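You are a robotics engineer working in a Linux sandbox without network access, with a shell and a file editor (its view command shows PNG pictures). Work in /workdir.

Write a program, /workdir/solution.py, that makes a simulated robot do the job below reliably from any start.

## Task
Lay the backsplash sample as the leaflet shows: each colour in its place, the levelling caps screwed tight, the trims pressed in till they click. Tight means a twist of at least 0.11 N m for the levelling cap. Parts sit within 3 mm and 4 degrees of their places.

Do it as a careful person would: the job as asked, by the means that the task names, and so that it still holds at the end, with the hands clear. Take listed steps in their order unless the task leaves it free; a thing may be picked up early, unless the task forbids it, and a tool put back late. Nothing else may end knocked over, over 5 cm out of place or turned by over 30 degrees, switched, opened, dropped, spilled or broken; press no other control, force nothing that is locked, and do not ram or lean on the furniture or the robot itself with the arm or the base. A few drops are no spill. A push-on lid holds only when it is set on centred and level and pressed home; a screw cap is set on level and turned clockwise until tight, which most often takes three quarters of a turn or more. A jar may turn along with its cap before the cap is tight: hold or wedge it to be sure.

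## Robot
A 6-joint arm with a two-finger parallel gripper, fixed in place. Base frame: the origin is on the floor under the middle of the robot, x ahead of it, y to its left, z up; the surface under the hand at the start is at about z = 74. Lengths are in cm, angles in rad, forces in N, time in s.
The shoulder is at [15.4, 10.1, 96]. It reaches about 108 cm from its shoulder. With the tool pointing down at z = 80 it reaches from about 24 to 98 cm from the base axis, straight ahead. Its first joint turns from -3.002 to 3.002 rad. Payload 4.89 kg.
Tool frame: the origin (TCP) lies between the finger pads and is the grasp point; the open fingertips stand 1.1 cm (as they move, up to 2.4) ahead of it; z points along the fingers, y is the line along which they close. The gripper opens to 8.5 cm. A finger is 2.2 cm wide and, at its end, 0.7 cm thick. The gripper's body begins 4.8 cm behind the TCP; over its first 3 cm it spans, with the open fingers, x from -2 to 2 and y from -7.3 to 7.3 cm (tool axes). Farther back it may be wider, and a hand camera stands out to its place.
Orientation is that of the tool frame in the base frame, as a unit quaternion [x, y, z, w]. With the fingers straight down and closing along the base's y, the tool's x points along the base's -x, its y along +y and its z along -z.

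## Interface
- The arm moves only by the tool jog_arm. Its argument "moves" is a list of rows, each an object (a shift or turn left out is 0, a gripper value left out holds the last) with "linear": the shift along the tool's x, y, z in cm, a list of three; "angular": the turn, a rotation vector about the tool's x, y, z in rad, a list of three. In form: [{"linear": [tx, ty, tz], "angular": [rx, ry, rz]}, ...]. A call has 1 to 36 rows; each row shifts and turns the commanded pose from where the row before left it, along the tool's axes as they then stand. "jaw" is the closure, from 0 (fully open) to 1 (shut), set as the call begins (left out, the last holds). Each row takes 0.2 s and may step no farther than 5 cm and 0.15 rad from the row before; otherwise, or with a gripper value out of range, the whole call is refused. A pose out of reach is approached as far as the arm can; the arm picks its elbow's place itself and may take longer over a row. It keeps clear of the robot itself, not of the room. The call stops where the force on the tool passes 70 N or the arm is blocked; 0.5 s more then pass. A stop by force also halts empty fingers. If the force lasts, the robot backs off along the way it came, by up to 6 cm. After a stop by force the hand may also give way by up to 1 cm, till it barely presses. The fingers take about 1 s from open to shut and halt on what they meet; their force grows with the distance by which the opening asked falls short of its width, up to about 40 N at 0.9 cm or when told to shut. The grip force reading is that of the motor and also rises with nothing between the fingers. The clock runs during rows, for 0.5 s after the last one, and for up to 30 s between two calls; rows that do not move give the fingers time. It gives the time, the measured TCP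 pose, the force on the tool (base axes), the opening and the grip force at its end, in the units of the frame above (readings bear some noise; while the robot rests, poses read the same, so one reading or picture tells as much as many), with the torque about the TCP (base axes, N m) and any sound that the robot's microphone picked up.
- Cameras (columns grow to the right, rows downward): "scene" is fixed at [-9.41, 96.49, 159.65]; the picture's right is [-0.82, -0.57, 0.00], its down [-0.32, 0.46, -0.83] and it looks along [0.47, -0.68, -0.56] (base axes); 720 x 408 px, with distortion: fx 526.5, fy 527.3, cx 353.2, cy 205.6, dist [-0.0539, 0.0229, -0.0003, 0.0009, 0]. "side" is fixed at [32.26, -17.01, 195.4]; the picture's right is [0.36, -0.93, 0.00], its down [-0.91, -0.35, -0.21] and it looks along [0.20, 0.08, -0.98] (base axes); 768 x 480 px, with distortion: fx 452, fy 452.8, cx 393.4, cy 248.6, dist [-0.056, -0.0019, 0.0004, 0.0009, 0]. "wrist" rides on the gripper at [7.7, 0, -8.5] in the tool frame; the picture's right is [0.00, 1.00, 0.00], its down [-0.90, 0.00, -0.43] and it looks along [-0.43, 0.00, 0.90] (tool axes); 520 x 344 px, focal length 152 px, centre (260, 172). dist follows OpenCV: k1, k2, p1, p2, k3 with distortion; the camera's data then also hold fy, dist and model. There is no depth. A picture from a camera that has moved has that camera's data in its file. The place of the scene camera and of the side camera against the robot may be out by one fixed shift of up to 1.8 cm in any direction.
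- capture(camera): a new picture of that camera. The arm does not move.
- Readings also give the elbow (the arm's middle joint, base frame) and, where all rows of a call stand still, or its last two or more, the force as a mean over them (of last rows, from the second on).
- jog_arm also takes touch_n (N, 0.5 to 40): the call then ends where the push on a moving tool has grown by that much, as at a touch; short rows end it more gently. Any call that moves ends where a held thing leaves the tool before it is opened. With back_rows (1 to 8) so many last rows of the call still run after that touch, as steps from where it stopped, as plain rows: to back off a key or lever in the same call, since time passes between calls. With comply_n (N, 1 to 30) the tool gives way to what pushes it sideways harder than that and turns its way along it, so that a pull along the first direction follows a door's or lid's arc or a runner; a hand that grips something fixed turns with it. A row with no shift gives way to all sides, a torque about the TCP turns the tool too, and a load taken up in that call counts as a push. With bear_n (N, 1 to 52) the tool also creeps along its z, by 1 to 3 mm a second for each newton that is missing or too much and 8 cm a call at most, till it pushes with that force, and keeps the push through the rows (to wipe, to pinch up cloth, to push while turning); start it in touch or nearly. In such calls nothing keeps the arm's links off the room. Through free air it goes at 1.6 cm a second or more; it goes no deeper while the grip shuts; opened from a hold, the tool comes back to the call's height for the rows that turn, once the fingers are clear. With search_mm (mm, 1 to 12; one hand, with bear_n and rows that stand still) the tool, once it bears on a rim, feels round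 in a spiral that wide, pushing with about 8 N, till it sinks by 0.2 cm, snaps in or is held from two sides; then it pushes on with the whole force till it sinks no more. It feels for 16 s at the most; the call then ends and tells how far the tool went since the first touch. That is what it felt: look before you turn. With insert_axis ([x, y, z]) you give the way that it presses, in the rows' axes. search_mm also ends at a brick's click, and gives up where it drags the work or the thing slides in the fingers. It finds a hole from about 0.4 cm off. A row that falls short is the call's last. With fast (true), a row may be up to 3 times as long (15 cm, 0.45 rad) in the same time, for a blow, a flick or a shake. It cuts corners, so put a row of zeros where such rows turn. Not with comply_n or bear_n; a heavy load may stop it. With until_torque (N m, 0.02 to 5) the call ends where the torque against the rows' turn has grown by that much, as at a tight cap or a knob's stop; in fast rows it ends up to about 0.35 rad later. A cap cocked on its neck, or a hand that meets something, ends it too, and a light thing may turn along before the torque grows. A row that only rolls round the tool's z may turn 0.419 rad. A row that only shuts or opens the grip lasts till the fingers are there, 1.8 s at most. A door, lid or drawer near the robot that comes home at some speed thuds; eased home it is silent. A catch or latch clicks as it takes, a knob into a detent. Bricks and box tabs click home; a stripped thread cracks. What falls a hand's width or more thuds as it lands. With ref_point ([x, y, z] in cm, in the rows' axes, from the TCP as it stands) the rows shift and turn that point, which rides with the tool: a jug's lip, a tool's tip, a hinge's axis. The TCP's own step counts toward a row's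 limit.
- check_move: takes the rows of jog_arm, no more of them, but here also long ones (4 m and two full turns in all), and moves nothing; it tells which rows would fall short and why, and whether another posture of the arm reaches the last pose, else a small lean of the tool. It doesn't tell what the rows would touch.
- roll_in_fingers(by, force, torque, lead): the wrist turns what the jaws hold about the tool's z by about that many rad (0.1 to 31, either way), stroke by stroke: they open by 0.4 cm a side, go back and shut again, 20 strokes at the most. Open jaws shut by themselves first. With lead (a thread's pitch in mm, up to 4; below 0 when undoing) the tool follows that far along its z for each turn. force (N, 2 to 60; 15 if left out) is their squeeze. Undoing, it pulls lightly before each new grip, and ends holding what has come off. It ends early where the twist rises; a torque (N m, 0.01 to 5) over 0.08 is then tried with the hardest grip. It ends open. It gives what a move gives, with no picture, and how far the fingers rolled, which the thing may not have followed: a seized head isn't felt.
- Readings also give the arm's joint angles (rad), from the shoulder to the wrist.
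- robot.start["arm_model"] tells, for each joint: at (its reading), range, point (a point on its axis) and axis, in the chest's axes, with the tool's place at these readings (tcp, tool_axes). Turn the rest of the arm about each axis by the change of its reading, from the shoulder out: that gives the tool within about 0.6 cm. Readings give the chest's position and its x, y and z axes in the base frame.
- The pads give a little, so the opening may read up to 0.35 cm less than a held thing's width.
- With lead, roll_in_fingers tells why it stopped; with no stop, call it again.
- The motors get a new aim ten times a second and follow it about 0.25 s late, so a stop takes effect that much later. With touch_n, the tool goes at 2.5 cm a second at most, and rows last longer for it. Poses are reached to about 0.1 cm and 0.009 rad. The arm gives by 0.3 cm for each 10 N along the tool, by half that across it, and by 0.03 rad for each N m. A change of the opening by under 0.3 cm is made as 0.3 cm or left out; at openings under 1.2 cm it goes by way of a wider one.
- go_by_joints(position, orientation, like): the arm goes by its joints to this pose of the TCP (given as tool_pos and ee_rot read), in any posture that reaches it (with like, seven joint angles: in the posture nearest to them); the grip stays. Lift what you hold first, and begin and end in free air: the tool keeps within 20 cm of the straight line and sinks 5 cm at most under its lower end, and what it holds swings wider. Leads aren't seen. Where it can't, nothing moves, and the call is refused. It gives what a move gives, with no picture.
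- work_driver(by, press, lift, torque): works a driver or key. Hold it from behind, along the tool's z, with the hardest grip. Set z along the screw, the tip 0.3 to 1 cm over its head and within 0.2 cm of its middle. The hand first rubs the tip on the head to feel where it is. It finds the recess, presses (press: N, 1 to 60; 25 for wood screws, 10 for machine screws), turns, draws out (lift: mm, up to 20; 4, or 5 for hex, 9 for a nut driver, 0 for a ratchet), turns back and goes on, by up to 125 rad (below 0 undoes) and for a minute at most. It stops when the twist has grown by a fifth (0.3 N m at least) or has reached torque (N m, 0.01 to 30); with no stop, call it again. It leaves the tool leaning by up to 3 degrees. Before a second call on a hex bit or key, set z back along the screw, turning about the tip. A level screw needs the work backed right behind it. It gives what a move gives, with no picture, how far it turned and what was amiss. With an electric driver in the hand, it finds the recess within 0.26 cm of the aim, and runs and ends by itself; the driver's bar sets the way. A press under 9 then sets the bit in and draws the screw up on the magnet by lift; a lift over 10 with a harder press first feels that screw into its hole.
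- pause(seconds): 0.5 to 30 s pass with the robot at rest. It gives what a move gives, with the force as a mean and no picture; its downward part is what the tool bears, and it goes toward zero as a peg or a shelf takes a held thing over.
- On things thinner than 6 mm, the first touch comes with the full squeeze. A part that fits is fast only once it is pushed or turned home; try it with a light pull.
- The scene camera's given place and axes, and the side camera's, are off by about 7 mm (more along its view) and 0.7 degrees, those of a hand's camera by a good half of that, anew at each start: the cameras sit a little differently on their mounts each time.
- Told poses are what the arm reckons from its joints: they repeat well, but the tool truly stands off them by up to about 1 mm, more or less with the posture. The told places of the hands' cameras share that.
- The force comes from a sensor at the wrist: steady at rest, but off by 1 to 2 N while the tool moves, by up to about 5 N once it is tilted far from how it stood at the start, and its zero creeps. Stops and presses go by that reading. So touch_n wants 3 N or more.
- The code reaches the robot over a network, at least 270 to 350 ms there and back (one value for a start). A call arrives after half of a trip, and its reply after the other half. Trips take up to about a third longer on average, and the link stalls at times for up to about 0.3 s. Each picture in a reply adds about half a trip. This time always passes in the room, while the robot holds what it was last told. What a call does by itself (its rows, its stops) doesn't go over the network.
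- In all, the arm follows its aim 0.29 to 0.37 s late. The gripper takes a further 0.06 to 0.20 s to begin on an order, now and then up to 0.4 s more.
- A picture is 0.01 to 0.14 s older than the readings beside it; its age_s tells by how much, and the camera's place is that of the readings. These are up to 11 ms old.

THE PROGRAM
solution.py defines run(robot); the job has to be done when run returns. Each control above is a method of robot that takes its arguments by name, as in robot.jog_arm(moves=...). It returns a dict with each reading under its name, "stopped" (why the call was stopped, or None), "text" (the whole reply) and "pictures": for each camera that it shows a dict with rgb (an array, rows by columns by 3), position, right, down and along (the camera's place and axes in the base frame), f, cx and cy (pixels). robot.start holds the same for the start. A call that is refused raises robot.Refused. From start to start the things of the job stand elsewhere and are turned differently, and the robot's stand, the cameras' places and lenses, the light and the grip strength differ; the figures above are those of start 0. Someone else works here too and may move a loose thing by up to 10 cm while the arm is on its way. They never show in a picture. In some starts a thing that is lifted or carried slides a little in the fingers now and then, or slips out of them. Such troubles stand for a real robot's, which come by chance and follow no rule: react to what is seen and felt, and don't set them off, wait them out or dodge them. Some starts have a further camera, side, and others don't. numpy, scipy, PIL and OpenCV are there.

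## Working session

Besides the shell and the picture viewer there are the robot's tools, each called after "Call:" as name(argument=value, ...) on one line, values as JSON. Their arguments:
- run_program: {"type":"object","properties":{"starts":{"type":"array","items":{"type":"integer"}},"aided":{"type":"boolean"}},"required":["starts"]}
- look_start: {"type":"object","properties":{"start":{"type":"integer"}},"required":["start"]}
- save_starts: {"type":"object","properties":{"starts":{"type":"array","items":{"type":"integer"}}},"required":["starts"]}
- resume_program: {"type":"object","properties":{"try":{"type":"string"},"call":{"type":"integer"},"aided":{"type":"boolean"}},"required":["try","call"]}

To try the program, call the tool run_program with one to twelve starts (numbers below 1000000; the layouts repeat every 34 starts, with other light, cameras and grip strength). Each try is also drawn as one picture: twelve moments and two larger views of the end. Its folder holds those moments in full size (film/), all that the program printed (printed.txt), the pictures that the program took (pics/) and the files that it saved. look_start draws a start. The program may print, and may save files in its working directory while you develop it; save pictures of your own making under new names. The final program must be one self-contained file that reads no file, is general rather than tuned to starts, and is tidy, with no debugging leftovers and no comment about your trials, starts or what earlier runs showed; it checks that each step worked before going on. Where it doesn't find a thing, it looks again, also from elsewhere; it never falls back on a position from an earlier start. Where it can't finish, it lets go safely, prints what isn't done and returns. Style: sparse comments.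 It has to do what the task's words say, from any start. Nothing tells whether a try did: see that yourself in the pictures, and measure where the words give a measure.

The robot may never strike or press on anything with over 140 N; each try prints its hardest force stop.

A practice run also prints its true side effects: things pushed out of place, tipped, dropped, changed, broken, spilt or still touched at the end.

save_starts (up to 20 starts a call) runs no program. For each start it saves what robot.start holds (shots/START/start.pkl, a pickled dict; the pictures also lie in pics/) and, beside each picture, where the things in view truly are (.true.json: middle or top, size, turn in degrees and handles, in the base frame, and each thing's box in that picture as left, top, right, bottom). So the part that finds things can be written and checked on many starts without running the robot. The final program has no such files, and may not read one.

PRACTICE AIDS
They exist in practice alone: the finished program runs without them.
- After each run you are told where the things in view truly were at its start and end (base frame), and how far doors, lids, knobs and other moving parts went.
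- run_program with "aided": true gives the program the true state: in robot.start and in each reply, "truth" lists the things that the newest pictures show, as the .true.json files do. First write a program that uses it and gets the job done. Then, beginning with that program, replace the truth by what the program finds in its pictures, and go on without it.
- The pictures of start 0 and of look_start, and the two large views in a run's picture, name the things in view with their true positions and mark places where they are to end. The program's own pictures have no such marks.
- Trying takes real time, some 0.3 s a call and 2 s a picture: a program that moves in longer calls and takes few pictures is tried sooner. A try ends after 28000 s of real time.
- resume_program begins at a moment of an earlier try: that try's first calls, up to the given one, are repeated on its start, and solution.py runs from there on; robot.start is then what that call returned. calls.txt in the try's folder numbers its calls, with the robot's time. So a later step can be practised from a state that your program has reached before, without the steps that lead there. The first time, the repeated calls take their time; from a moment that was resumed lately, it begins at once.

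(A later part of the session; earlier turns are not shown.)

```bash
cd /workdir && cat src/d_parts.py
```

```text
# ---------------------------------------------------------------- the parts

PLAN_STEP = 0.4


@dataclass(eq=False)
class Part:
    """A tile, cap or trim. Its pose is at the middle of its underside, with x along it.

    A stray is not known to rest flat and has to be looked at from several sides.
    """
    kind: str
    size: np.ndarray
    pose: Pose
    colour: str = ""
    stray: bool = False
    seen_from: float = 99.0
    sightings: int = 1

    @property
    def name(self):
        return {"tile": self.colour + " tile", "cap": "cap"}.get(self.kind, self.kind + " trim")

    @property
    def is_trim(self):
        return self.kind in ("long", "short")

    @property
    def lying(self):
        return self.is_trim and self.size[1] > self.size[2]

    @property
    def toppled(self):
        return self.kind == "cap" and self.pose.R[2, 2] < 0.55

    @property
    def centre(self):
        return self.pose(UP * self.size[2] / 2)

    def moved(self, pose):
        return replace(self, pose=pose)

    def distance(self, points):
        """From the footprint, negative inside it."""
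        q = np.abs(self.pose.local(points)[..., :2])
        if self.kind in ("cap", "post"):
            return np.linalg.norm(q, axis=-1) - self.size[0] / 2
        q = q - self.size[:2] / 2
        return np.linalg.norm(np.maximum(q, 0), axis=-1) + np.minimum(q.max(-1), 0)

    def gap(self, points):
        """From the body. Heights are known better than places, so passing over it counts for more."""
        z = self.pose.local(points)[..., 2]
        over = z - self.size[2]
        return np.maximum.reduce([self.distance(points), np.where(over > 0.1, over + 0.5, -9), -z - 0.5])

    def corners(self):
        """Points that span its outline, in its own axes."""
        if self.kind == "cap":
            ring = np.array([heading(a) for a in np.linspace(0, 2 * np.pi, 24, endpoint=False)])
            return np.vstack([ring * FLANGE_R, ring * FLANGE_R + UP * FLANGE_H, ring * CAP_R + UP * CAP_H])
        return box_corners(self.size * [-0.5, -0.5, 0], self.size * [0.5, 0.5, 1])

    def body(self):
        return self.pose(self.corners())

    def grid(self, share=1.0, z=0.0):
        x, y = np.meshgrid(*(np.linspace(-0.5, 0.5, max(3, int(n / 0.8))) * n * share for n in self.size[:2]))
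        return self.pose(np.c_[x.ravel(), y.ravel(), np.full(x.size, z)])


def sizes_of(kind):
    if kind in ("long", "short"):
        length = LONG if kind == "long" else SHORT
        return [np.array([length, TRIM_W, TRIM_H]), np.array([length, TRIM_H, TRIM_W])]
    return [TILE if kind == "tile" else np.array([2 * FLANGE_R, 2 * FLANGE_R, CAP_H])]


def ramp(value, zero, one):
    return np.clip((value - zero) / (one - zero), 0, 1).astype(np.float32)


def hues(rgb):
    """Redness, yellowness and brightness on a log scale."""
    log = np.log(np.maximum(rgb, 0.03))
    return log[..., 0] - log[..., 1], log[..., 1] - log[..., 2], log[..., 1]


def contrast(view, part):
    """A picture in which the part is higher than what lies round it."""
    r, g, b = np.moveaxis(view.rgb, -1, 0)
    if part.kind == "tile":
        return {"teal": 1.5 * (g - r), "amber": 0.8 * (r - b), "white": 0.4 * (g + b)}[part.colour]
    if part.kind == "cap":
        return 1.2 * (r - g)
    dark = -0.7 * g - 1.2 * np.abs(r - b + 0.05) / (g + 0.1)
    return cv2.morphologyEx(dark, cv2.MORPH_CLOSE, np.ones((3, 3)))


def colour_of(view, part):
    """Glare only ever bleaches a tile, so a little colour outweighs much white."""
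    pixels = view.project(part.grid(0.8, TILE[2]))
    red, yellow, _ = hues(view.sample(pixels[None])[0][view.shows(pixels)])
    teal, amber = (red < -0.22).sum(), (yellow > 0.42).sum()
    return "white" if max(teal, amber) < 0.2 * len(red) else "teal" if teal > amber else "amber"


def silhouette(view, part, top_only=False):
    """Points on the part's outline as this view sees it, their directions and their weights."""
    corners = part.corners()
    inset, rounding = {"cap": (0, 0), "tile": (0.08, 0.08)}.get(part.kind, (0.31, 0.28))
    corners = corners - inset * np.sign(corners - UP * part.size[2] / 2)
    if top_only:
        corners = corners[corners[:, 2] > part.size[2] / 2]
    hull = cv2.convexHull(view.project(part.pose(corners)).astype(np.float32), clockwise=True, returnPoints=False)
    ring = corners[hull.ravel()]
    segments = [(a, b) for a, b in zip(ring, np.roll(ring, -1, 0)) if abs(a[2] - b[2]) < 0.5]
    points, directions = outline_points(segments, 0.25)
    weights = np.where((points[:, 2] > 0.5) | (part.kind == "cap"), 1.0, 0.4)
    outwards = np.cross(points - part.pose.local(view.eye.p), directions)
    return points + rounding * outwards / np.linalg.norm(outwards, axis=1, keepdims=True), directions, weights


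def fit_part(view, part, spread=(1, 1, 0, 0, 0, 0.2), tolerances=(1.2, 0.7, 0.4, 0.25), top_only=False):
    """Moves the part onto its outline, in the directions that have a spread.

    Returns it with the share of its outline that agrees and with the number of ends that do.
    """
    image = contrast(view, part)
    scale = view.f / np.linalg.norm(view.eye.p - part.pose.p)
    # After the pose come the outline's swelling in pixels and a trim's seeming excess of length at each end.
    spread = np.r_[spread, 0.4, 0.4] * [1, 1, 1, 1, 1, part.kind != "cap", 1, part.is_trim]
    free, start = spread > 0, part.pose
    x = np.zeros(8)

    def filled(values):
        x[free] = values
        return x
    for tolerance in tolerances:
        points, directions, weights = silhouette(view, part, top_only)
        end = np.sign(points[:, 0]) * (np.abs(directions[:, 1]) > 0.9)
        stretch = np.outer(end, [1, 0, 0])
        good, found, normal = find_edges(view, part.pose(points + x[7] * stretch), directions @ part.pose.R.T, image,
                                         max(1.5, tolerance * scale), 0.04)
        if good.sum() < 6:
            return part, 0.0, 0

        def residuals(y):
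            return ((view.project(start.nudged(y)(points + y[7] * stretch)) - found) * normal).sum(1) + y[6]
        filled(solve(lambda y: (residuals(filled(y)) * weights)[good], x[free], spread[free]))
        part = part.moved(start.nudged(x))
    agrees = good & (np.abs(residuals(x)) < max(1.0, 0.17 * scale))
    shown = view.shows(view.project(part.pose(points))) | agrees
    ends = sum(agrees[end == side].sum() >= max(1, 0.4 * (end == side).sum()) for side in (-1, 1))
    return part, weights[agrees].sum() / max(weights[shown].sum(), 0.5 * weights.sum()), ends * (abs(x[7]) < 0.5)


def best_fit(view, part):
    """Fits a part as it may rest. Seen from above, a trim's sides mirror the table and may not show."""
    away = (part.pose.p - view.eye.p) / (view.eye.p[2] - part.pose.p[2]) * [1, 1, 0]
    steep = part.is_trim and abs(away @ part.pose.R[:, 1]) < 0.6
    fits = []
    for size, top_only in product(sizes_of(part.kind), (False, True)[:1 + steep]):
        pose = part.pose.shifted(-away * (size[2] * (0.8 if top_only else 0.5) - 1))
        fits.append(fit_part(view, replace(part, size=size, pose=pose), top_only=top_only))
    return max(fits, key=lambda fit: fit[1] + 0.2 * fit[2])


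def blur(image, sigma):
    small = cv2.resize(image, None, fx=0.25, fy=0.25, interpolation=cv2.INTER_AREA)
    return cv2.resize(cv2.GaussianBlur(small, (0, 0), sigma / PLAN_STEP / 4), image.shape[::-1])


class Plan:
    """One view laid out on the table, sorted into wood, tile, cap and trim."""

    def __init__(self, view, board):
        self.frame = level_pose(at_height(board([0, 6, 0]), board.p[2] - BOARD_H + 1), board.yaw)
        half = np.array([70.0, 42.0])
        rgb, self.valid = view.plan(self.frame, *half, PLAN_STEP)
        v, u = np.indices(self.valid.shape)
        away = self.frame(np.dstack([u * PLAN_STEP - half[0], v * PLAN_STEP - half[1], 0 * u])) - view.eye.p
        self.valid &= np.hypot(away[..., 0], away[..., 1]) < -1.7 * away[..., 2]
        self.half = half
        self.view, self.outside = view, np.ones(self.valid.shape, np.float32)
        self.hide(board(box_corners((-EDGE_U, FRONT_V, -BOARD_H), (EDGE_U, BACK_V, 0))))
        red, yellow, bright = hues(rgb)
        self.warm = ramp(red + yellow, 0.04, 0.14) * (red + yellow < 0.7)
        wood = self.valid * self.outside * self.warm
        for _ in range(3):
            usual = ((blur(wood * bright, 4) + 0.03 * blur(wood * bright, 14))
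                     / (blur(wood, 4) + 0.03 * blur(wood, 14) + 1e-6))
            wood = wood * (np.abs(bright - usual) < 0.3)
        bright = bright - usual
        cap = ramp(red, 0.25, 0.45) * ramp(red - 0.6 * yellow, -0.1, 0.05)
        teal, amber = ramp(red, -0.1, -0.3), ramp(yellow, 0.35, 0.6) * (1 - cap)
        white = ramp(bright, 0.12, 0.28) * ramp(red + yellow, 0.2, 0.1)
        dark = ramp(bright, -0.15, -0.35) * ramp(red + yellow, 0.2, 0.08) * (1 - teal)
        self.maps = {"tile": np.maximum.reduce([teal, amber, white]), "cap": cap, "long": dark, "short": dark}

    def hide(self, points):
        """Leaves out the cells behind the hull of the points."""
        eye = self.view.eye.p
        behind = eye + (points - eye) * ((self.frame.p[2] - eye[2]) / np.minimum(points[:, 2:] - eye[2], -0.5))
        cells = (self.frame.local(behind)[:, :2] + self.half) / PLAN_STEP
        cv2.fillConvexPoly(self.outside, cv2.convexHull(cells.round().astype(np.int32)), 0)

    def share(self, layer, points):
        """The mean of a layer under those of the points that are in view; None if few are."""
        cells = ((self.frame.local(points)[None, :, :2] + self.half) / PLAN_STEP).astype(np.float32)
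        seen, values = (cv2.remap(image.astype(np.float32), cells[..., 0], cells[..., 1], cv2.INTER_NEAREST)
                        for image in (self.valid * self.outside, layer))
        return float(values[seen > 0].mean()) if seen.mean() > 0.4 else None

    def lies_on_wood(self, part):
        ring = np.array([[x, side * (part.size[1] / 2 + 2.8), 0] for side in (-1, 1)
                         for x in np.linspace(-0.5, 0.5, 15) * part.size[0]])
        sides = [self.share(self.warm, part.pose(half)) for half in (ring[:15], ring[15:])]
        return part.kind == "cap" or np.mean([0.5 if side is None else side for side in sides]) > 0.4

    def candidates(self, kind):
        """Poses at which a box of this kind's size is filled and stands free, the best first."""
        length, width, turns = {"tile": (10, 5, 18), "cap": (3.2, 3.2, 1), "short": (16, 1.4, 36),
                                "long": (34, 1.4, 72)}[kind]
        filled = self.maps[kind] * self.valid * self.outside
        rows, columns = np.nonzero(filled > 0.5)
        if len(rows) < 20:
            return []
        middle = np.array([columns.max() + columns.min(), rows.max() + rows.min()]) / 2
        side = int(np.hypot(np.ptp(rows), np.ptp(columns))) + 20
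        crowded = np.maximum(filled, 0.7 * ~self.valid).astype(np.float32)
        layers = np.dstack([filled, crowded]).astype(np.float32)
        found = []
        for yaw in np.arange(turns) * np.pi / turns:
            turn = rot(UP * yaw)[:2, :2]
            back = np.c_[turn, middle - turn @ [side / 2, side / 2]]
            turned = cv2.warpAffine(layers, back, (side, side), flags=cv2.INTER_LINEAR | cv2.WARP_INVERSE_MAP)

            def total(layer, x, y):
                box = (int(x / PLAN_STEP / 2) * 2 + 1, int(y / PLAN_STEP / 2) * 2 + 1)
                return cv2.boxFilter(turned[..., layer], -1, box, normalize=False), box[0] * box[1]
            inside, count = total(0, length - 0.8, width)
            (near, few), (long, many) = total(1, length + 1.6, width), total(1, length + 4.0, width)
            ends = (long - near) / (many - few)
            (near, few), (wide, many) = total(1, length, width + 1.2), total(1, length, width + 3.6)
            score = inside / count - 0.9 * ends - 0.5 * (wide - near) / (many - few)
            peaks = (score > 0.55) & (score >= cv2.dilate(score, np.ones((7, 7))))
            for row, column in zip(*np.nonzero(peaks)):
                u, v = back @ [column, row, 1] * PLAN_STEP - self.half
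                found.append((score[row, column] + 0.01 * inside[row, column] / count,
                              level_pose(self.frame([u, v, -1]), self.frame.yaw + yaw)))
        return [pose for _, pose in sorted(found, key=lambda item: -item[0])]


def find_parts(plan):
    """The loose parts on the table that a view shows."""
    view, parts = plan.view, []
    for kind in ("tile", "cap", "long", "short"):
        tried = []
        for pose in plan.candidates(kind):
            if any(other.distance(pose.p) < 0.5 for other in tried + parts):
                continue
            part = Part(kind, sizes_of(kind)[0], pose)
            if kind == "tile":
                part.colour = colour_of(view, part)
            part, agree, ends = best_fit(view, part)
            tried.append(part.moved(pose))
            whole = ends >= {"cap": 0, "tile": 1}.get(kind, 2)
            if (agree > 0.62 and whole and abs(plan.frame.local(part.pose.p)[0]) < 64 and plan.lies_on_wood(part)
                    and all(other.distance(part.pose.p) > 0 for other in parts)):
                part.seen_from = float(np.linalg.norm(view.eye.p - part.pose.p))
                parts.append(part)
    return parts


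def find_leaflet(plans):
    """The middle of the leaflet's lower edge, with y pointing behind it."""
    seen = sum(plan.valid.astype(np.float32) for plan in plans)
    warm = (sum(plan.valid * plan.warm for plan in plans) + 0.05) / (seen + 0.1)
    x, y = np.meshgrid(np.arange(-26, 26.1, PLAN_STEP), np.arange(-3.2, 8.1, PLAN_STEP))
    drawing = ((np.abs(x) > LEAFLET[0] / 2) | (y < 0)).astype(np.float32)
    frame, half, best = plans[0].frame, plans[0].half, (-1.0, None)
    for yaw in np.radians(np.arange(-20, 20.1, 2)):
        window = Pose(frame([0, 20, -1]), frame.R @ rot(UP * yaw))
        u, v = np.meshgrid(np.arange(-48, 48, PLAN_STEP), np.arange(-16, 20, PLAN_STEP))
        cells = ((frame.local(window(np.dstack([u, v, 0 * u])))[..., :2] + half) / PLAN_STEP).astype(np.float32)
        patch = cv2.remap(warm.astype(np.float32), cells[..., 0], cells[..., 1], cv2.INTER_LINEAR, borderValue=0.5)
        _, score, _, (column, row) = cv2.minMaxLoc(cv2.matchTemplate(patch, drawing, cv2.TM_CCOEFF_NORMED))
        if score > best[0]:
            best = (score, Pose(window([u[row, column] + 26, v[row, column] + 3.2, 0]), window.R))
    return best


# ---------------------------------------------------------------- strays

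def evidence(view, part, known):
    """1 where a pixel has the part's colour, -1 where it has not, 0 where nothing can be told."""
    red, yellow, bright = hues(cv2.GaussianBlur(view.rgb, (0, 0), 0.7))
    free = (view.clear > 0) & (view.cover(known, 2) == 0)
    wood = free & (red + yellow > 0.1) & (red + yellow < 0.6)
    bright = bright - np.median(bright[wood if wood.sum() > 500 else view.clear > 0])
    cap = ramp(red, 0.25, 0.45) * ramp(red - 0.6 * yellow, -0.1, 0.05)
    white = ramp(bright, 0.08, 0.26) * ramp(red + yellow, 0.22, 0.12) * ramp(red, -0.2, -0.1)
    dark = np.maximum(ramp(bright, -0.35, -0.6) * ramp(red + yellow, 0.25, 0.12),
                      ramp(bright, 0.1, -0.1) * ramp(red + yellow, 0.0, -0.1)) * ramp(red, -0.3, -0.15)
    like = {"teal": ramp(red, -0.1, -0.3), "amber": ramp(yellow, 0.35, 0.6) * (1 - cap), "white": white,
            "cap": cap}.get(part.colour or part.kind, dark)
    if part.colour in ("teal", "amber"):
        like = np.maximum(like, 0.5 * ramp(bright, 0.1, 0.3))
    return np.where(free, 2 * like - 1, np.minimum(2 * like - 1, 0) * view.clear).astype(np.float32)


def stray_spots(view, part, known, z, reach, least=0.08):
    """Unexplained patches of the part's colour, the likeliest first."""
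    step, frame = 0.4, level_pose(at_height(part.centre, z), 0)
    image, valid = view.plan(frame, reach, reach, step, evidence(view, part, known))
    mask = cv2.morphologyEx((valid & (image > 0.3)).astype(np.uint8), cv2.MORPH_OPEN, np.ones((2, 2), np.uint8))
    _, _, stats, middles = cv2.connectedComponentsWithStats(cv2.morphologyEx(mask, cv2.MORPH_CLOSE, np.ones((5, 5))))
    full, spots = part.size[0] * part.size[1:].max(), []
    for area, middle in zip(stats[1:, cv2.CC_STAT_AREA] * step ** 2, middles[1:] * step - reach):
        if least * full < area < 3 * full:
            spots.append((min(area / full, 0.6) / (1 + (flat(middle) / 10) ** 2), frame([*middle, 0])))
    return [point for _, point in sorted(spots, key=lambda spot: -spot[0])]


def fit_stray(views, part, known, point, floor):
    """Breeds poses until the part's outline fills a patch of its colour in all views.

    Returns the part and the share of its outline that is filled.
    """
    random = np.random.default_rng(0)
    images = [evidence(view, part, known) for view in views]
    weights = [(view.eye.local(point)[2] / view.f) ** 2 for view in views]
    corners = part.corners() - UP * part.size[2] / 2
    if part.kind != "cap":
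        corners -= np.sign(corners) * (0.2 if part.is_trim else 0.1)

    def scored(pose):
        pose = pose.shifted(UP * max(0.0, floor - pose(corners)[:, 2].min()))
        return sum(weight * image[view.cover([pose(corners)]) > 0].sum()
                   for view, image, weight in zip(views, images, weights)), pose

    def guess():
        roll = random.normal(0, 0.3 if part.kind == "tile" else 2)
        R = rot(UP * random.uniform(0, 2 * np.pi)) @ rot([0, random.normal(0, 0.08), 0]) @ rot([roll, 0, 0])
        return Pose(point + random.normal(0, 1, 3) + R[:, 0] * random.normal(0, part.size[0] / 6), R)
    swing = 2 / np.array([part.size[1:].max(), part.size[0], part.size[0]])
    spread = np.r_[max(1, part.size[0] / 10), 1, 1, swing]
    best = [scored(guess()) for _ in range(1200)]
    for scale, kept in zip(np.geomspace(0.9, 0.06, 30), np.geomspace(40, 5, 30).astype(int)):
        best = sorted(best, key=lambda item: -item[0])[:kept]
        steps = random.normal(0, scale, (200, 6)) * spread * (random.random((200, 6)) < 0.6)
        best += [scored(best[k % kept][1].nudged(step)) for k, step in enumerate(steps)]
    pose = max(best, key=lambda item: item[0])[1]
    inside = np.concatenate([image[view.cover([pose(corners)]) > 0] for view, image in zip(views, images)])
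    filled = inside.sum() / max(np.abs(inside).sum(), 0.3 * len(inside), 1)
    quarters = {"cap": (0,), "tile": (0, 2)}.get(part.kind, range(4))
    turns = max(quarters, key=lambda k: (pose.R @ rot([k * np.pi / 2, 0, 0]))[2, 2])
    R, size = pose.R @ rot([turns * np.pi / 2, 0, 0]), part.size[[0, 2, 1]] if turns % 2 else part.size
    return replace(part, size=size, pose=Pose(pose.p - R[:, 2] * size[2] / 2, R), stray=True), filled
```

```bash
cd /workdir && cat src/e_room.py
```

```text
# ---------------------------------------------------------------- room to move

SHOULDER_Z, ARM_LENGTH = 96.0, 80.3
FINGER_POINTS = 40
LEAFLET_SLOPE = np.tan(np.radians(30))
END_GRIP, DEEP_GRIP, HIGH_GRIP = -6.5, 0.3, 1.65
POSTS = ((-1, 1), (1, 1), (-1, -1), (1, -1))


def wrist_joints(pose):
    """The places of the wrist's last two bends, and how far the arm is stretched to them."""
    wrist, z = pose([0, 0, -24.2]), pose.R[:, 2]
    yaw = natural_yaw(wrist)
    link = (z @ heading(yaw)) * UP - z[2] * heading(yaw)
    bend = wrist - 10 * link / np.linalg.norm(link)
    stretch = np.hypot((bend - PIVOT) @ heading(yaw), bend[2] - SHOULDER_Z)
    return np.array([wrist, bend, bend - 12.7 * heading(yaw + np.pi / 2)]), stretch


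def reachable(pose, lift=0.0):
    turn = tool_yaw(pose) - natural_yaw(pose([0, 0, -24.2]))
    stretch = max(wrist_joints(pose.shifted(z * UP))[1] for z in {0, lift})
    return stretch < ARM_LENGTH and radius(pose.p) > 27 and abs(turn) < 2.85


def hand_balls(pose, opening):
    """Centres and radii of balls that outline the hand; the first are points on the fingers."""
    half, tip = opening / 2, tip_ahead(opening)
    balls = [(x, side * (half + out), tip - up, 0) for side in (-1, 1) for x in (-1.1, -0.55, 0, 0.55, 1.1)
             for out, up in ((0, 0), (0.6, 0), (1.33, 0.75), (1.33, 2.2))]
    balls += [ball for side in (-1, 1) for ball in ((0, side * (half + 1.4), tip - 5.4, 2), (0, side * 5.2, -6.8, 2.2))]
    balls = np.array(balls + [(7.7, 0, -9.5, 2.8), (0, 0, -9, 4.2), (0, 0, -16, 4.5)])
    return np.vstack([pose(balls[:, :3]), wrist_joints(pose)[0]]), np.r_[balls[:, 3], 6, 6, 6]


class Room:
    """What stands on the table: the board with its spacers, the leaflet and the parts."""

    def __init__(self, board):
        self.board, self.table_z = board, board.p[2] - BOARD_H
        self.slab = Part("board", np.array([2 * EDGE_U, BACK_V - FRONT_V, BOARD_H]),
                         self.place(0, (BACK_V + FRONT_V) / 2, -BOARD_H))
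        self.spacers = [Part(kind, np.array(size), self.place(u * PITCH_U / 2, v * PITCH_V / 2)) for u, v in POSTS
                        for kind, size in (("post", (2 * POST_R, 2 * POST_R, POST_H)),
                                           ("arm", (2, 0.35, CROSS_H)), ("arm", (0.35, 2, CROSS_H)))]
        self.leaflet = None
        self.loose, self.laid = [], []

    def place(self, u, v, z=0.0, turn=0.0):
        return self.board @ level_pose([u, v, z], turn)

    def move_board(self, board):
        change, self.board = board @ self.board.inverse(), board
        for part in [self.slab] + self.spacers + self.laid + [part for part in self.loose if self.is_raised(part)]:
            part.pose = change @ part.pose

    def is_raised(self, part):
        return part.pose.p[2] > self.table_z + 1

    def leaflet_corners(self):
        width, depth, height = LEAFLET
        return self.leaflet([[x, y, z] for x in (-width / 2 - 0.5, width / 2 + 0.5)
                             for y, z in ((0, 0), (depth, 0), (height * LEAFLET_SLOPE, height))])

    def lookalikes(self, part):
        """The corners of the known things that could be taken for the part."""
        alike = [other for other in self.laid + self.loose if (other.colour, other.is_trim) == (part.colour, part.is_trim)]
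        bodies = [other.body() for other in alike + self.spacers * (part.colour == "white")]
        return bodies if self.leaflet is None else bodies + [self.leaflet_corners()]

    def from_leaflet(self, points):
        if self.leaflet is None:
            return np.full(len(points), 99.0)
        x, y, z = self.leaflet.local(points).T
        return np.maximum.reduce([np.abs(x) - LEAFLET[0] / 2, (z * LEAFLET_SLOPE - y) * 0.87,
                                  y - LEAFLET[1], z - LEAFLET[2]]) - 0.5

    def from_things(self, points, skip=None):
        middle = points.mean(0)
        reach = np.linalg.norm(points - middle, axis=1).max() + 5
        gaps = [part.gap(points) for part in self.loose + self.laid + self.spacers + [self.slab]
                if part is not skip and flat(part.pose.p - middle) < reach + part.size[0]]
        return np.min(gaps + [self.from_leaflet(points)], axis=0)

    def clearance(self, pose, opening, skip=None):
        centres, radii = hand_balls(pose, opening)
        over = centres[:, 2] - self.table_z
        return (np.minimum(self.from_things(centres, skip), np.where(over > 0.1, over + 0.5, over - 0.1)) - radii).min()

    def settled(self, part):
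        """Levels a stray that has a flat bed to itself: the table, the board or the tiles."""
        for z in () if part.toppled else self.table_z + np.array([0, BOARD_H, BOARD_H + TILE[2]]):
            level = part.moved(level_pose(at_height(part.centre, z), part.pose.yaw))
            free = self.from_things(level.grid(0.9, 0.3), part).min() > 0.1
            if free and abs(level.centre[2] - part.centre[2]) < 0.8:
                if z == self.table_z:
                    return replace(level, stray=False, seen_from=99.0)
                if self.from_things(level.grid(0.5, -0.3), part).max() < 0.3:
                    return level
        return part

    def missing(self):
        """One sample of each sort of part of which too few are accounted for."""
        sorts = [("tile", colour, 3) for colour in COLOURS] + [("cap", "", 4), ("short", "", 2), ("long", "", 1)]
        return [Part(kind, sizes_of(kind)[0], self.board, colour, stray=True) for kind, colour, count in sorts
                if sum((part.kind, part.colour) == (kind, colour) for part in self.loose + self.laid) < count]

    def on_table(self, point):
        u, v, _ = self.board.local(point)
        return abs(u) < 50 and -22 < v < 32

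    def free_spot(self, part, room=4.0):
        """A place in easy reach with room all round the part, turned as it is."""
        spots = [self.board([u, v, -BOARD_H]) for u in range(-48, 49, 3) for v in range(-21, 19, 3)]
        outline = part.grid(z=0.3) - part.pose.p

        def cost(p):
            return flat(p - part.pose.p) - 30 * min(self.from_things(outline + p, part).min(), room)
        return min((p for p in spots if 40 < radius(p) < 84), key=cost)

    def note(self, plan):
        """Updates the loose parts from a view. Returns those that it shows."""
        if self.leaflet is not None:
            plan.hide(self.leaflet_corners())
        shown = []
        for new in find_parts(plan):
            if any(np.median(old.distance(new.grid())) < 0.3 for old in self.loose
                   if (old.kind, new.kind) == ("long", "short") or old.stray):
                continue
            old = next((old for old in self.loose if old.kind == new.kind and old not in shown and not old.stray
                        and flat(old.pose.p - new.pose.p) < 2.0), None)
            if old is None:
                self.loose.append(new)
            else:
                old.sightings += 1
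                if new.colour != "white":
                    old.colour = new.colour
                if new.seen_from < max(1.1 * old.seen_from, 32) or flat(old.pose.p - new.pose.p) > 1:
                    old.pose, old.size, old.seen_from = new.pose, new.size, new.seen_from
            shown.append(old or new)
        for old in [old for old in self.loose if old not in shown and not old.stray and not self.is_raised(old)]:
            near = np.linalg.norm(old.pose.p - plan.view.eye.p) < 36
            bare = near and (plan.share(plan.warm, old.grid(0.5)) or 0) > 0.85
            if bare or any(np.median(new.distance(old.grid(0.5))) < 0.2 for new in shown):
                self.loose.remove(old)
        return shown


# ---------------------------------------------------------------- grasps

@dataclass
class Grasp:
    pose: Pose
    opening: float
    lean: float
    clearance: float
    cost: float


def grip_width(part):
    if part.kind == "cap":
        return 2 * FLANGE_R if part.pose.R[2, 2] < -0.6 else 2 * CAP_R
    return part.size[1]


def squared(pose, part):
    """A part's pose in the tool frame, once the fingers have centred it and squared it to their pads."""
    y, z = np.array([0, np.copysign(1, pose.R[1, 1]), 0]), pose.R[:, 2] * [1, 0, 1]
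    z /= np.linalg.norm(z)
    return Pose(pose(UP * part.size[2] / 2) * [1, 0, 1] - z * part.size[2] / 2, np.array([np.cross(y, z), y, z]).T)


def plan_grasp(room, part, offsets=None, yaws=None, tip_height=None):
    """The best way to take a part that rests flat, or None where it is out of reach."""
    tip_height = tip_height or {"tile": 0.4, "cap": 0.9}.get(part.kind, DEEP_GRIP)
    if offsets is None:
        offsets = {"tile": (0, -1.2, 1.2, -2.4, 2.4), "cap": (0,), "long": (0, -2, 2)}.get(part.kind, (0, 1.5, -2, -4))
    if yaws is None:
        yaws = part.pose.yaw + np.arange(0, 2 * np.pi, np.pi / 8 if part.kind == "cap" else np.pi)
    out, width, grasps = azimuth(part.pose.p), grip_width(part), []
    for lean in (0,) if part.kind == "tile" else (0, 0.1, 0.2, 0.3, 0.4):
        for yaw in yaws:
            roll = abs(lean * np.sin(yaw - out))
            if roll > (0.08 if part.kind == "cap" else 0.21):
                continue
            R = leaning(yaw, lean, out)
            for offset in offsets:
                tips = part.pose.p + offset * heading(yaw) + UP * (tip_height + roll * width / 2 + 1.1 * lean)
                pose = Pose(tips - R[:, 2] * tip_ahead(width), R)
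                if not reachable(pose, 6):
                    continue
                for spare in (3.0, 2.0, 1.3, 0.8)[not part.is_trim:]:
                    clearance = room.clearance(pose, width + spare, part)
                    cost = (0.25 * abs(offset - offsets[0]) + 0.25 / spare + 0.1 * abs(wrap(yaw - out)) + 8 * lean
                            - 4 * min(clearance, 0.2) - min(clearance, 1.0 if part.kind == "cap" else 0.6))
                    grasps.append(Grasp(pose, width + spare, lean, clearance, cost))
        if any(grasp.clearance > 0.2 for grasp in grasps):
            break
    return min(grasps, key=lambda grasp: grasp.cost, default=None)


def stray_holds(part):
    """Ways to hold a stray: the tool's axes, the point between the fingertips and how good a hold that is."""
    axis, all_round = part.pose.R[:, 2], np.arange(12) * np.pi / 6
    if part.toppled:
        on_head = grip_width(part) > 2 * CAP_R
        ways = [(yaw, lean, lean + 1.0) for yaw in (all_round if on_head else [bearing(-axis)]) for lean in (0.4, 0.2, 0)]
        ways += [(bearing(axis), lean, 0.3 - lean) for lean in (-0.9, -0.7) if not on_head]
        for (yaw, lean, swing), depth in product(ways, (0.9, 0.6, 0.3)):
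            R = leaning(yaw, lean, yaw)
            yield R, part.pose(UP * (0.4 if on_head else 2.1)) + depth * R[:, 2], depth + 2 * swing
        return
    swing = np.cross(UP, axis) / np.sinc(np.arccos(min(axis[2], 1)) / np.pi)
    yaws = all_round if part.kind == "cap" else bearing(rot(-swing) @ part.pose.R[:, 0]) + np.array([0, np.pi])
    offsets = [0] if part.kind == "cap" else np.linspace(-1, 1, 7) * min(0.39 * part.size[0], 6.5)
    depths = {"tile": (0.5, 0.7, 1.0, 1.5), "cap": (1.0, 1.7)}.get(part.kind, (0.6, 1.0, 1.6, 2.2))
    for share, yaw in product((1, 0.5, 0) if axis[2] < 0.98 else (1, 0), yaws):
        R = rot(share * swing) @ upright(yaw)
        skew = abs(R[:, 1] @ axis) * grip_width(part) / 2 + 0.5 * abs(R[:, 0] @ axis)
        for offset, depth in product(offsets, depths):
            tips = part.pose([offset, 0, part.size[2]]) + depth * R[:, 2]
            yield R, tips, min(depth, 1.6) - skew - 0.08 * abs(offset)


def plan_rescue(room, part):
    """The best way to take a stray, or None where it is out of reach."""
    width, best = grip_width(part), None
    widest = TRIM_H if part.is_trim else width
    for R, tips, worth in stray_holds(part):
        pose = Pose(tips - R[:, 2] * tip_ahead(width), R)
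        if not reachable(pose, 6):
            continue
        clearance = room.clearance(pose, width, part)
        for spare in (0.6, 1.2, 2.0, 2.8):
            clearance = min(clearance, room.clearance(pose, widest + spare, part))
            cost = (0.6 / spare - worth - 5 * min(clearance, 0.2) - min(clearance, 0.7)
                    + 0.1 * abs(tool_yaw(pose) - azimuth(tips)))
            if best is None or cost < best.cost:
                best = Grasp(pose, widest + spare, 0.0, clearance, cost)
            if clearance < 0:
                break
    return best


def plan_drag(room, part):
    """How to slide a part by a fingertip on its top to where it can be gripped: (tool pose, shift)."""
    outline, options, raised = part.grid(z=0.3), [], room.is_raised(part)
    tightest = min(room.from_things(outline, part).min() - 0.1, 0.6)
    for angle in room.board.yaw + np.arange(24) * np.pi / 12:
        squeeze = 0.0
        for length in np.arange(1, 30, 1.5):
            shift = length * heading(angle)
            squeeze = max(squeeze, tightest - room.from_things(outline + shift, part).min())
            if squeeze > 2.5 or room.slab.gap(outline + shift).min() < min(tightest, 0.2):
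                break
            end = part.pose.p + shift
            if length > 2 and radius(end) < 87 and (room.on_table(end) or radius(end) < radius(part.pose.p)):
                options.append((length + 25 * squeeze, shift))
    others, room.loose = room.loose, [other for other in room.loose if other is not part]
    try:
        for _, shift in sorted(options, key=lambda option: option[0])[:12 if raised else None]:
            grasp = (plan_rescue if part.stray else plan_grasp)(room, part.moved(part.pose.shifted(shift)))
            if grasp and grasp.clearance > 0.45 and not grasp.lean:
                break
        else:
            return None
    finally:
        room.loose = others
    top, out, best = part.pose(UP * part.size[2]), azimuth(part.pose.p), (0.0, None)
    for lean, turn in product((0, 0.25, 0.4, 0.55, 0.7, 0.8), (0, 1.57, -1.57, 2.3, -2.3, -2.8)):
        R = leaning(out + turn, lean, out)
        corners = box_corners((-1.08, -0.6, tip_ahead(0)), (1.08, 0.6, tip_ahead(0))) @ R.T
        pose = Pose(top - corners[corners[:, 2] < corners[:, 2].min() + 0.1].mean(0), R)
        if reachable(pose, 6):
            gap = min(room.clearance(pose.shifted(k * shift), 0, part) for k in (0, 0.33, 0.67, 1))
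            best = max(best, (min(gap, 1.5) - lean - 0.05 * abs(turn) + 2, pose), key=lambda item: item[0])
    return best[1] and (best[1], shift)
```

```bash
cd /workdir && cat src/f_hand.py
```

```text
# ---------------------------------------------------------------- looking, taking, carrying

class Worker:
    """Finds, takes and carries parts. held is the part in the fingers, with its pose in the tool frame."""

    def __init__(self, robot):
        self.arm = Arm(robot)
        self.room = self.held = None

    @property
    def board(self):
        return self.room.board

    @property
    def facing(self):
        """The yaw at which the hand looks at the board from the counter side."""
        return self.board.yaw + np.pi / 2

    # Moving

    def move(self, *poses, **options):
        stopped = self.arm.move(*poses, **options)
        dropped = "left the tool" in (stopped or "")
        if self.held and (dropped or self.arm.opening < 0.8):
            raise Failed(f"the {self.held.name} left the fingers")
        if dropped:
            stopped = self.arm.move(poses[-1], **options)
        if stopped and "touch_n" not in options:
            raise Failed("a move was " + stopped)
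        return bool(stopped)

    def touch(self, pose, force, step=0.15):
        """Goes towards a pose until something is met. Tells whether that happened."""
        return self.move(pose, step=step, touch_n=force)

    def rise(self, height, step=1.0):
        self.move(self.arm.goal.shifted(height * UP), step=step, settle=0)

    def load(self, pose):
        """Points on the underside of the held part, with the tool at a pose."""
        return self.held.moved(pose @ self.held.pose).grid() if self.held else np.zeros((0, 3))

    def aloft(self, pose):
        """The pose, raised until fingers and load pass over everything on the table."""
        lowest = np.vstack([hand_balls(pose, self.arm.opening)[0][:FINGER_POINTS], self.load(pose)])[:, 2].min()
        tallest = max(part.body()[:, 2].max() for part in self.room.spacers + self.room.laid + self.room.loose)
        return pose.shifted(UP * max(0.0, tallest + 1.0 - lowest))

    def from_leaflet(self, pose):
        centres, radii = hand_balls(pose, self.arm.opening)
        return np.r_[self.room.from_leaflet(centres) - radii, self.room.from_leaflet(self.load(pose))].min()

    def go(self, target):
        """Travels over the things on the table and round the leaflet."""
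        start, end = self.aloft(self.arm.goal), self.aloft(target)
        needed = min(2.5, self.from_leaflet(start) - 0.2, self.from_leaflet(end) - 0.2)
        best = (-np.inf, None)
        for front in (99, 12, 6, 0, -6):
            route = [start, *(pose.shifted(-self.board.R[:, 1] * max(0, self.board.local(pose.p)[1] - front))
                              for pose in (start, end)), end]
            gap = min(self.from_leaflet(pose) for pose in self.arm.waypoints(route, 3, 0.2)[1:])
            best = max(best, (gap, route), key=lambda item: item[0])
            if gap >= needed:
                break
        self.move(*best[1], target)

    # Looking

    def viewpoint(self, point, height, yaws):
        """A pose from which the hand camera sees the point well."""
        out = azimuth(point)
        for back in (0, 2, 4, 7, 10, 14, 18, 24, 30):
            for yaw in list(yaws) * (back < 7) + [out]:
                pose = Pose(at_height(point - back * heading(out), self.room.table_z + height),
                            leaning(yaw, min(0.4, max(0, back - 4) / 30), out))
                if reachable(pose) and self.room.clearance(pose, MAX_OPENING) > 1.5:
                    return pose
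        return Pose(at_height(self.board([0, -5, 0]), self.room.table_z + 30), upright(azimuth(self.board.p)))

    def look_at(self, point, height, yaws):
        if self.arm.opening < 6.4:
            self.arm.grip(7.0)
        self.go(self.viewpoint(point, height, yaws))
        return self.arm.look()

    def find_board(self):
        """Finds the board from above and calibrates the hand camera on its edges. Returns the views taken."""
        arm = self.arm
        for angle, distance in ((0.2, 55), (-0.6, 55), (1.0, 55), (-0.2, 42), (0.6, 68), (-1.2, 55), (1.6, 55)):
            self.move(Pose(at_height(arm.goal.p, TABLE_Z + 40), arm.goal.R),
                      Pose(at_height(PIVOT + distance * heading(angle), TABLE_Z + 40), upright(angle)))
            view = arm.look()
            score, board = spot_board(view, TABLE_Z + BOARD_H)
            if score < 0.55:
                continue
            balance_white(view, board)
            views = []
            for u, v, z, turn, lean in ((0, 0, 22, 0, 0), (0, -3, 16, 0, -0.4), (6, 0, 20, -1.57, 0),
                                        (8, 0, 9, -1.57, 0), (-8, 0, 9, 1.57, 0), (-6, 0, 20, 1.57, 0)):
                yaw = board.yaw + np.pi / 2 + turn
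                self.move(Pose(board([u, v, z]), leaning(yaw, lean, yaw)))
                views.append(arm.look())
                if len(views) == 1:
                    score, board = spot_board(views[0], TABLE_Z + BOARD_H, board)
                    if score < 0.55:
                        break
            else:
                board, agree = fit_board(views, board, calibrate=True)
                if agree > 0.6:
                    self.room = Room(board)
                    return views
                arm.camera.correction = np.zeros(6)
        raise Failed("the board was not found")

    def track_board(self):
        """The board lies loose, so its place is measured again after every contact. Returns the view."""
        room = self.room
        for height, v, turn in ((17, 3, 0), (22, -4, 0), (22, 0, 1.57)):
            view = self.look_at(self.board([0, v, 0]), height, [self.facing + turn])
            clear, fits = view.clear, []
            for guess in (self.board, refind_board(view, self.board)):
                change = guess @ self.board.inverse()
                view.clear = clear & ~view.cover([change(part.body()) for part in room.laid + room.loose], 1)
                fits.append(fit_board([view], guess))
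            view.clear = clear
            board, agree = fits[fits[1][1] > fits[0][1] + 0.1]
            dbg("track", _r(self.board.local(board.p)[:2]), round(np.degrees(wrap(board.yaw - self.board.yaw)), 2), round(fits[0][1], 2), round(fits[1][1], 2))
            if agree > 0.5:
                if flat(board.p - self.board.p) > 0.1 or abs(wrap(board.yaw - self.board.yaw)) > 0.004:
                    room.move_board(board)
                self.scan_board(view)
                return view
        raise Failed("the board is not where it was")

    def scan_board(self, view):
        """Looks for missing parts on the board."""
        room = self.room
        for part in room.missing():
            for point in stray_spots(view, part, room.lookalikes(part), self.board.p[2] + 1, 20, least=0.3)[:1]:
                if room.slab.distance(point) < 0 and not any(other.stray for other in room.loose):
                    dbg("NOTE scan", part.name, _r(self.board.local(point), 1))
                    room.loose.append(part.moved(level_pose(point, 0)))

    def tour(self, shift=0.0):
        """Views that cover the whole table."""
        for u, v in ((-12, -14), (-38, -10), (-36, 14), (-8, 8), (16, 8), (38, 16), (40, -8), (14, -14)):
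            point = self.board([u + shift, v + shift / 2, 0])
            point += heading(azimuth(point)) * max(0, 36 - radius(point))
            yield self.look_at(point, 35 - abs(shift) / 2, [self.facing + wrap(azimuth(point) - self.facing) / 2])

    def survey(self):
        """Finds the board, the leaflet and the parts."""
        views = self.find_board()
        self.rise(self.room.table_z + 35 - self.arm.goal.p[2], step=4)
        plans = [Plan(view, self.board) for view in views + list(self.tour())]
        score, leaflet = find_leaflet(plans)
        self.room.leaflet = leaflet if score > 0.5 else None
        for plan in plans:
            self.room.note(plan)
        dbg("board", _r(self.board.p), round(self.board.yaw, 4), "leaflet", self.room.leaflet and _r(self.board.local(self.room.leaflet.p), 1), [(p.colour or p.kind)[0] + str(p.sightings) for p in self.room.loose])

    def locate(self, part, view=None):
        """Finds a stray near its supposed place, or anywhere in a view. Returns it, or None."""
        room, reach = self.room, 24 if view else 20
        if part in room.loose:
            room.loose.remove(part)
        view = view or self.look_at(part.centre, 26, [azimuth(part.centre)])
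        for point in stray_spots(view, part, room.lookalikes(part), self.board.p[2], reach)[:2]:
            yaws = azimuth(point) + np.array([2.0, 0.0, -2.0])
            views = [self.look_at(point + 2 * heading(yaw), 17, [yaw]) for yaw in yaws]
            found, filled = fit_stray(views + [view], part, room.lookalikes(part), point, room.table_z)
            dbg_stray(self, part, found, filled, point, views + [view])
            if filled > 0.55:
                room.loose.append(room.settled(found))
                return room.loose[-1]
        return None

    def choose(self, kind, colour):
        """The handiest known part of a kind. If there is none, the table and the board are searched again."""
        def known():
            return [part for part in self.room.loose if (part.kind, part.colour) == (kind, colour)]
        wanted = Part(kind, sizes_of(kind)[0], self.board, colour, stray=True)
        for shift in (0, 7, -7):
            for view in self.tour(shift) if not known() else ():
                self.room.note(Plan(view, self.board))
                if not known() and shift:
                    self.locate(wanted.moved(level_pose(view.tool.p, 0)), view)
                if known():
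                    break
            if known() or self.locate(wanted):
                return min(known(), key=self.effort)
        raise Hopeless(f"no {wanted.name} was found")

    def effort(self, part):
        if part.stray or self.room.is_raised(part):
            return -20.0
        grasp = plan_grasp(self.room, part)
        return (grasp.cost if grasp else 10) + radius(part.pose.p) / 100 + 2 / part.sightings

    def measure(self, part):
        """Looks closely at a part that rests flat. Tells whether it was seen."""
        grasp, raised = plan_grasp(self.room, part), self.room.is_raised(part)
        yaw = (tool_yaw(grasp.pose) if grasp else part.pose.yaw) + np.pi / 2 * (part.kind == "long")
        for turn, height, ahead in ((0, 14, 0), (np.pi, 15, 0), (0, 12, 4)):
            yaws = [yaw + turn, yaw + turn + np.pi]
            if part.kind == "long":
                yaws.sort(key=lambda y: abs(wrap(y - azimuth(part.pose.p))))
            view = self.look_at(part.pose.p + ahead * heading(yaws[0]), height + 2 * raised, yaws)
            if raised:
                fit, agree, ends = best_fit(view, part)
                if agree > 0.55 and ends:
                    part.pose, part.size = fit.pose, fit.size
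                    return True
            elif part in self.room.note(Plan(view, self.board)):
                return True
            if part not in self.room.loose:
                break
        return False

    def inspect(self, part):
        """Measures a part from close by. Returns it, or None if it is gone."""
        was_stray = part.stray
        if was_stray:
            part = self.locate(part)
        if part is None or part.stray or self.measure(part):
            return part
        if part not in self.room.loose:
            return None
        return part if was_stray else self.locate(part)

    # Taking and leaving

    def pick(self, part, grasp, regrip=0.0):
        """With regrip, a first squeeze low down centres the part, and the real grip is that much higher."""
        arm, was_stray = self.arm, part.stray
        arm.grip(grasp.opening)
        self.go(grasp.pose.nudged([0, 0, -3.2, 0, 0, 0]))
        part.stray = True
        if self.touch(grasp.pose, 5, step=0.4) and arm.pose.p[2] > grasp.pose.p[2] + (0.6 if was_stray else 0.25):
            raise Failed(f"a finger met something beside the {part.name}")
        arm.grip(0)
        if was_stray and part.is_trim and (arm.opening > 1.95) != part.lying:
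            part.pose = part.pose.nudged([0, 0, (part.size[2] - part.size[1]) / 2, 0, 0, 0])
            part.size = part.size[[0, 2, 1]]
        if abs(arm.opening - grip_width(part)) > (0.6 if was_stray else 0.35):
            raise Failed(f"the {part.name} is not between the fingers")
        if regrip:
            arm.grip(arm.opening + 0.6)
            self.move(arm.goal.shifted(regrip * UP), step=0.5)
            arm.grip(0)
        self.room.loose.remove(part)
        self.held = part.moved(squared(arm.pose.inverse() @ part.pose, part))
        if was_stray and self.touch(arm.goal.shifted(1.0 * UP), 9, step=0.25):
            self.let_go()
            raise Failed(f"the {part.name} is caught")
        self.rise(3.0)

    def holding_at(self, pose):
        """The tool pose that puts the held part at a pose."""
        return pose @ self.held.pose.inverse()

    def height_over(self, rest):
        return float((self.arm.pose @ self.held.pose).p[2] - rest.p[2])

    def sink(self, rest, force, step=0.15, beyond=0.7):
        """Lowers the held part towards its pose at rest until it bears. Returns the height that is left."""
        self.touch(self.holding_at(rest.shifted(-beyond * UP)), force, step)
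        return self.height_over(rest)

    def let_go(self, spare=1.2):
        """Opens the fingers and draws them up. Returns the part, which counts as a stray until it is checked."""
        part, self.held = replace(self.held, pose=self.arm.pose @ self.held.pose, stray=True), None
        self.room.loose.append(part)
        self.arm.grip(self.arm.opening + spare)
        self.rise(2.5, step=0.6)
        return part

    def put_down(self, trusted=True):
        """Sets the held part on a free spot of the table."""
        if self.held.kind == "cap" and self.held.pose.R[2, 2] > -0.97:
            return self.tip_cap()
        yaw = (self.arm.goal @ self.held.pose).yaw
        level = level_pose(at_height(self.arm.goal.p, self.room.table_z), yaw)
        rest = Pose(self.room.free_spot(self.held.moved(level)), level.R)
        self.go(self.holding_at(rest.shifted(2.0 * UP)))
        height = self.sink(rest, 4, step=0.25, beyond=1.5)
        part = self.let_go()
        part.pose, part.stray, part.seen_from = rest, not trusted or abs(height) > 0.5, 99.0

    def tip_cap(self):
        """Sets down a cap that is held askew, with the hand swung over to bring it as nearly upright as can be."""
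        spot = self.room.free_spot(self.held.moved(level_pose(at_height(self.arm.goal.p, self.room.table_z), 0)), 9)
        tools = [leaning(yaw, lean, yaw) for yaw in np.arange(12) * np.pi / 6 for lean in (-1.0, -0.5, 0, 0.5)]
        poses = [Pose(spot + 3.5 * UP - R @ self.held.centre, R) for R in tools]
        pose = max(poses, key=lambda pose: 10 * (pose @ self.held.pose).R[2, 2] - 30 * (not reachable(pose, 6))
                   + 3 * min(self.room.clearance(pose.shifted(-UP), 5.5), 1))
        self.go(pose.shifted(1.5 * UP))
        self.touch(pose.shifted(-2.5 * UP), 3, step=0.25)
        self.let_go(2.6)
        self.rise(4.0)

    def drag(self, part, pose, shift):
        """Slides a part along with the shut fingers on its top."""
        was_stray = part.stray
        self.arm.grip(0)
        self.go(pose.shifted(2 * UP))
        part.stray = True
        met = self.touch(pose.shifted(-UP * (1.0 if was_stray else 0.5)), 3)
        if not met or abs(self.arm.pose.p[2] - pose.p[2]) > (1.0 if was_stray else 0.55):
            raise Failed(f"the {part.name} is not under the fingertip")
        start = Pose(self.arm.pose.p - 0.3 * UP, self.arm.goal.R)
        self.move(start, settle=0)
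        self.touch(start.shifted(shift), 12, step=0.5)
        self.rise(2.0)
        part.pose, part.stray = part.pose.shifted(shift), was_stray

    def fetch(self, part):
        """Brings a part that is too far off, hemmed in or askew to where it can be taken properly."""
        if part.stray:
            grasp = plan_rescue(self.room, part)
        else:
            grasp = plan_grasp(self.room, part, (0, -3, 3, -6, 6) if part.kind == "short" else None)
        dbg("fetch", part.name, part.stray, grasp and (_r(grasp.clearance), _r(grasp.opening), _r(part.pose.local(grasp.pose([0, 0, tip_ahead(grip_width(part))])), 1)))
        slide = None if grasp and (grasp.clearance > 0.1 or part.kind == "cap") else plan_drag(self.room, part)
        if slide:
            self.drag(part, *slide)
        elif grasp:
            self.pick(part, grasp)
            self.put_down()
        else:
            part.stray = True
            raise Failed(f"there is no way to get at the {part.name}")

    def take(self, kind, colour=""):
        """Leaves a part of this kind in the fingers, held from straight above. Lying trims are taken by an end."""
        for _ in range(10):
            strays = [part for part in self.room.loose if part.stray]
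            part = self.inspect(strays[0] if strays else self.choose(kind, colour))
            if part is None or not (part.stray or (part.kind, part.colour) == (kind, colour)):
                continue
            if part.stray:
                grasp = None
            elif part.lying:
                yaws = [self.facing + wrap(part.pose.yaw - self.facing, np.pi)] if self.room.is_raised(part) else None
                grasp = plan_grasp(self.room, part, (END_GRIP,), yaws)
            else:
                grasp = plan_grasp(self.room, part)
            if grasp and grasp.clearance > 0.1 and not grasp.lean:
                return self.pick(part, grasp, (HIGH_GRIP - DEEP_GRIP) * (part.is_trim and not part.lying))
            self.fetch(part)
        raise Failed(f"no {colour} {kind} could be taken")

    def check_hold(self):
        """Looks whether the tile or cap still sits between the fingers as it was taken."""
        view = self.arm.look()
        guess = self.held.moved(view.tool @ self.held.pose)
        if guess.kind == "tile" and colour_of(view, guess) not in (guess.colour, "white"):
            self.held.colour = colour_of(view, guess)
            raise Failed("the tile in hand has another colour")
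        fit, agree, _ = fit_part(view, guess, (0.5, 0.1, 0.2, 0, 0.03, 0.01))
        dbg("hold", guess.kind, guess.colour, _r(guess.pose.local(fit.pose.p)), _r(rotvec(guess.pose.R.T @ fit.pose.R), 3), round(agree, 2))
        if agree < 0.45 or flat(fit.pose.p - guess.pose.p) > 0.55:
            raise Failed(f"the {guess.name} sits badly in the fingers")

    def recover(self):
        """After a mishap: puts down what is still held, or frees the fingers and finds what fell."""
        arm = self.arm
        arm.wait(5)
        if self.held and arm.opening > 0.8:
            self.rise(1.0)
            self.put_down(trusted=False)
        else:
            lost, self.held = self.held, None
            if arm.opening > 0.5 and arm.reply["finger_force"] > 10:
                arm.grip(min(arm.opening + 1.0, MAX_OPENING))
            if lost:
                dbg("LOST", lost.kind, _r(self.board.local(arm.pose.p), 1))
                self.room.loose.append(replace(lost, pose=arm.pose @ lost.pose, stray=True))
            self.rise(5.0)

    def withdraw(self):
        """Leaves nothing in the fingers and takes the hand clear."""
        for _ in range(3):
            try:
                if self.held:
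                    self.recover()
                return self.rise(10.0, step=2.0)
            except Failed:
                continue
        self.arm.grip(MAX_OPENING)
```

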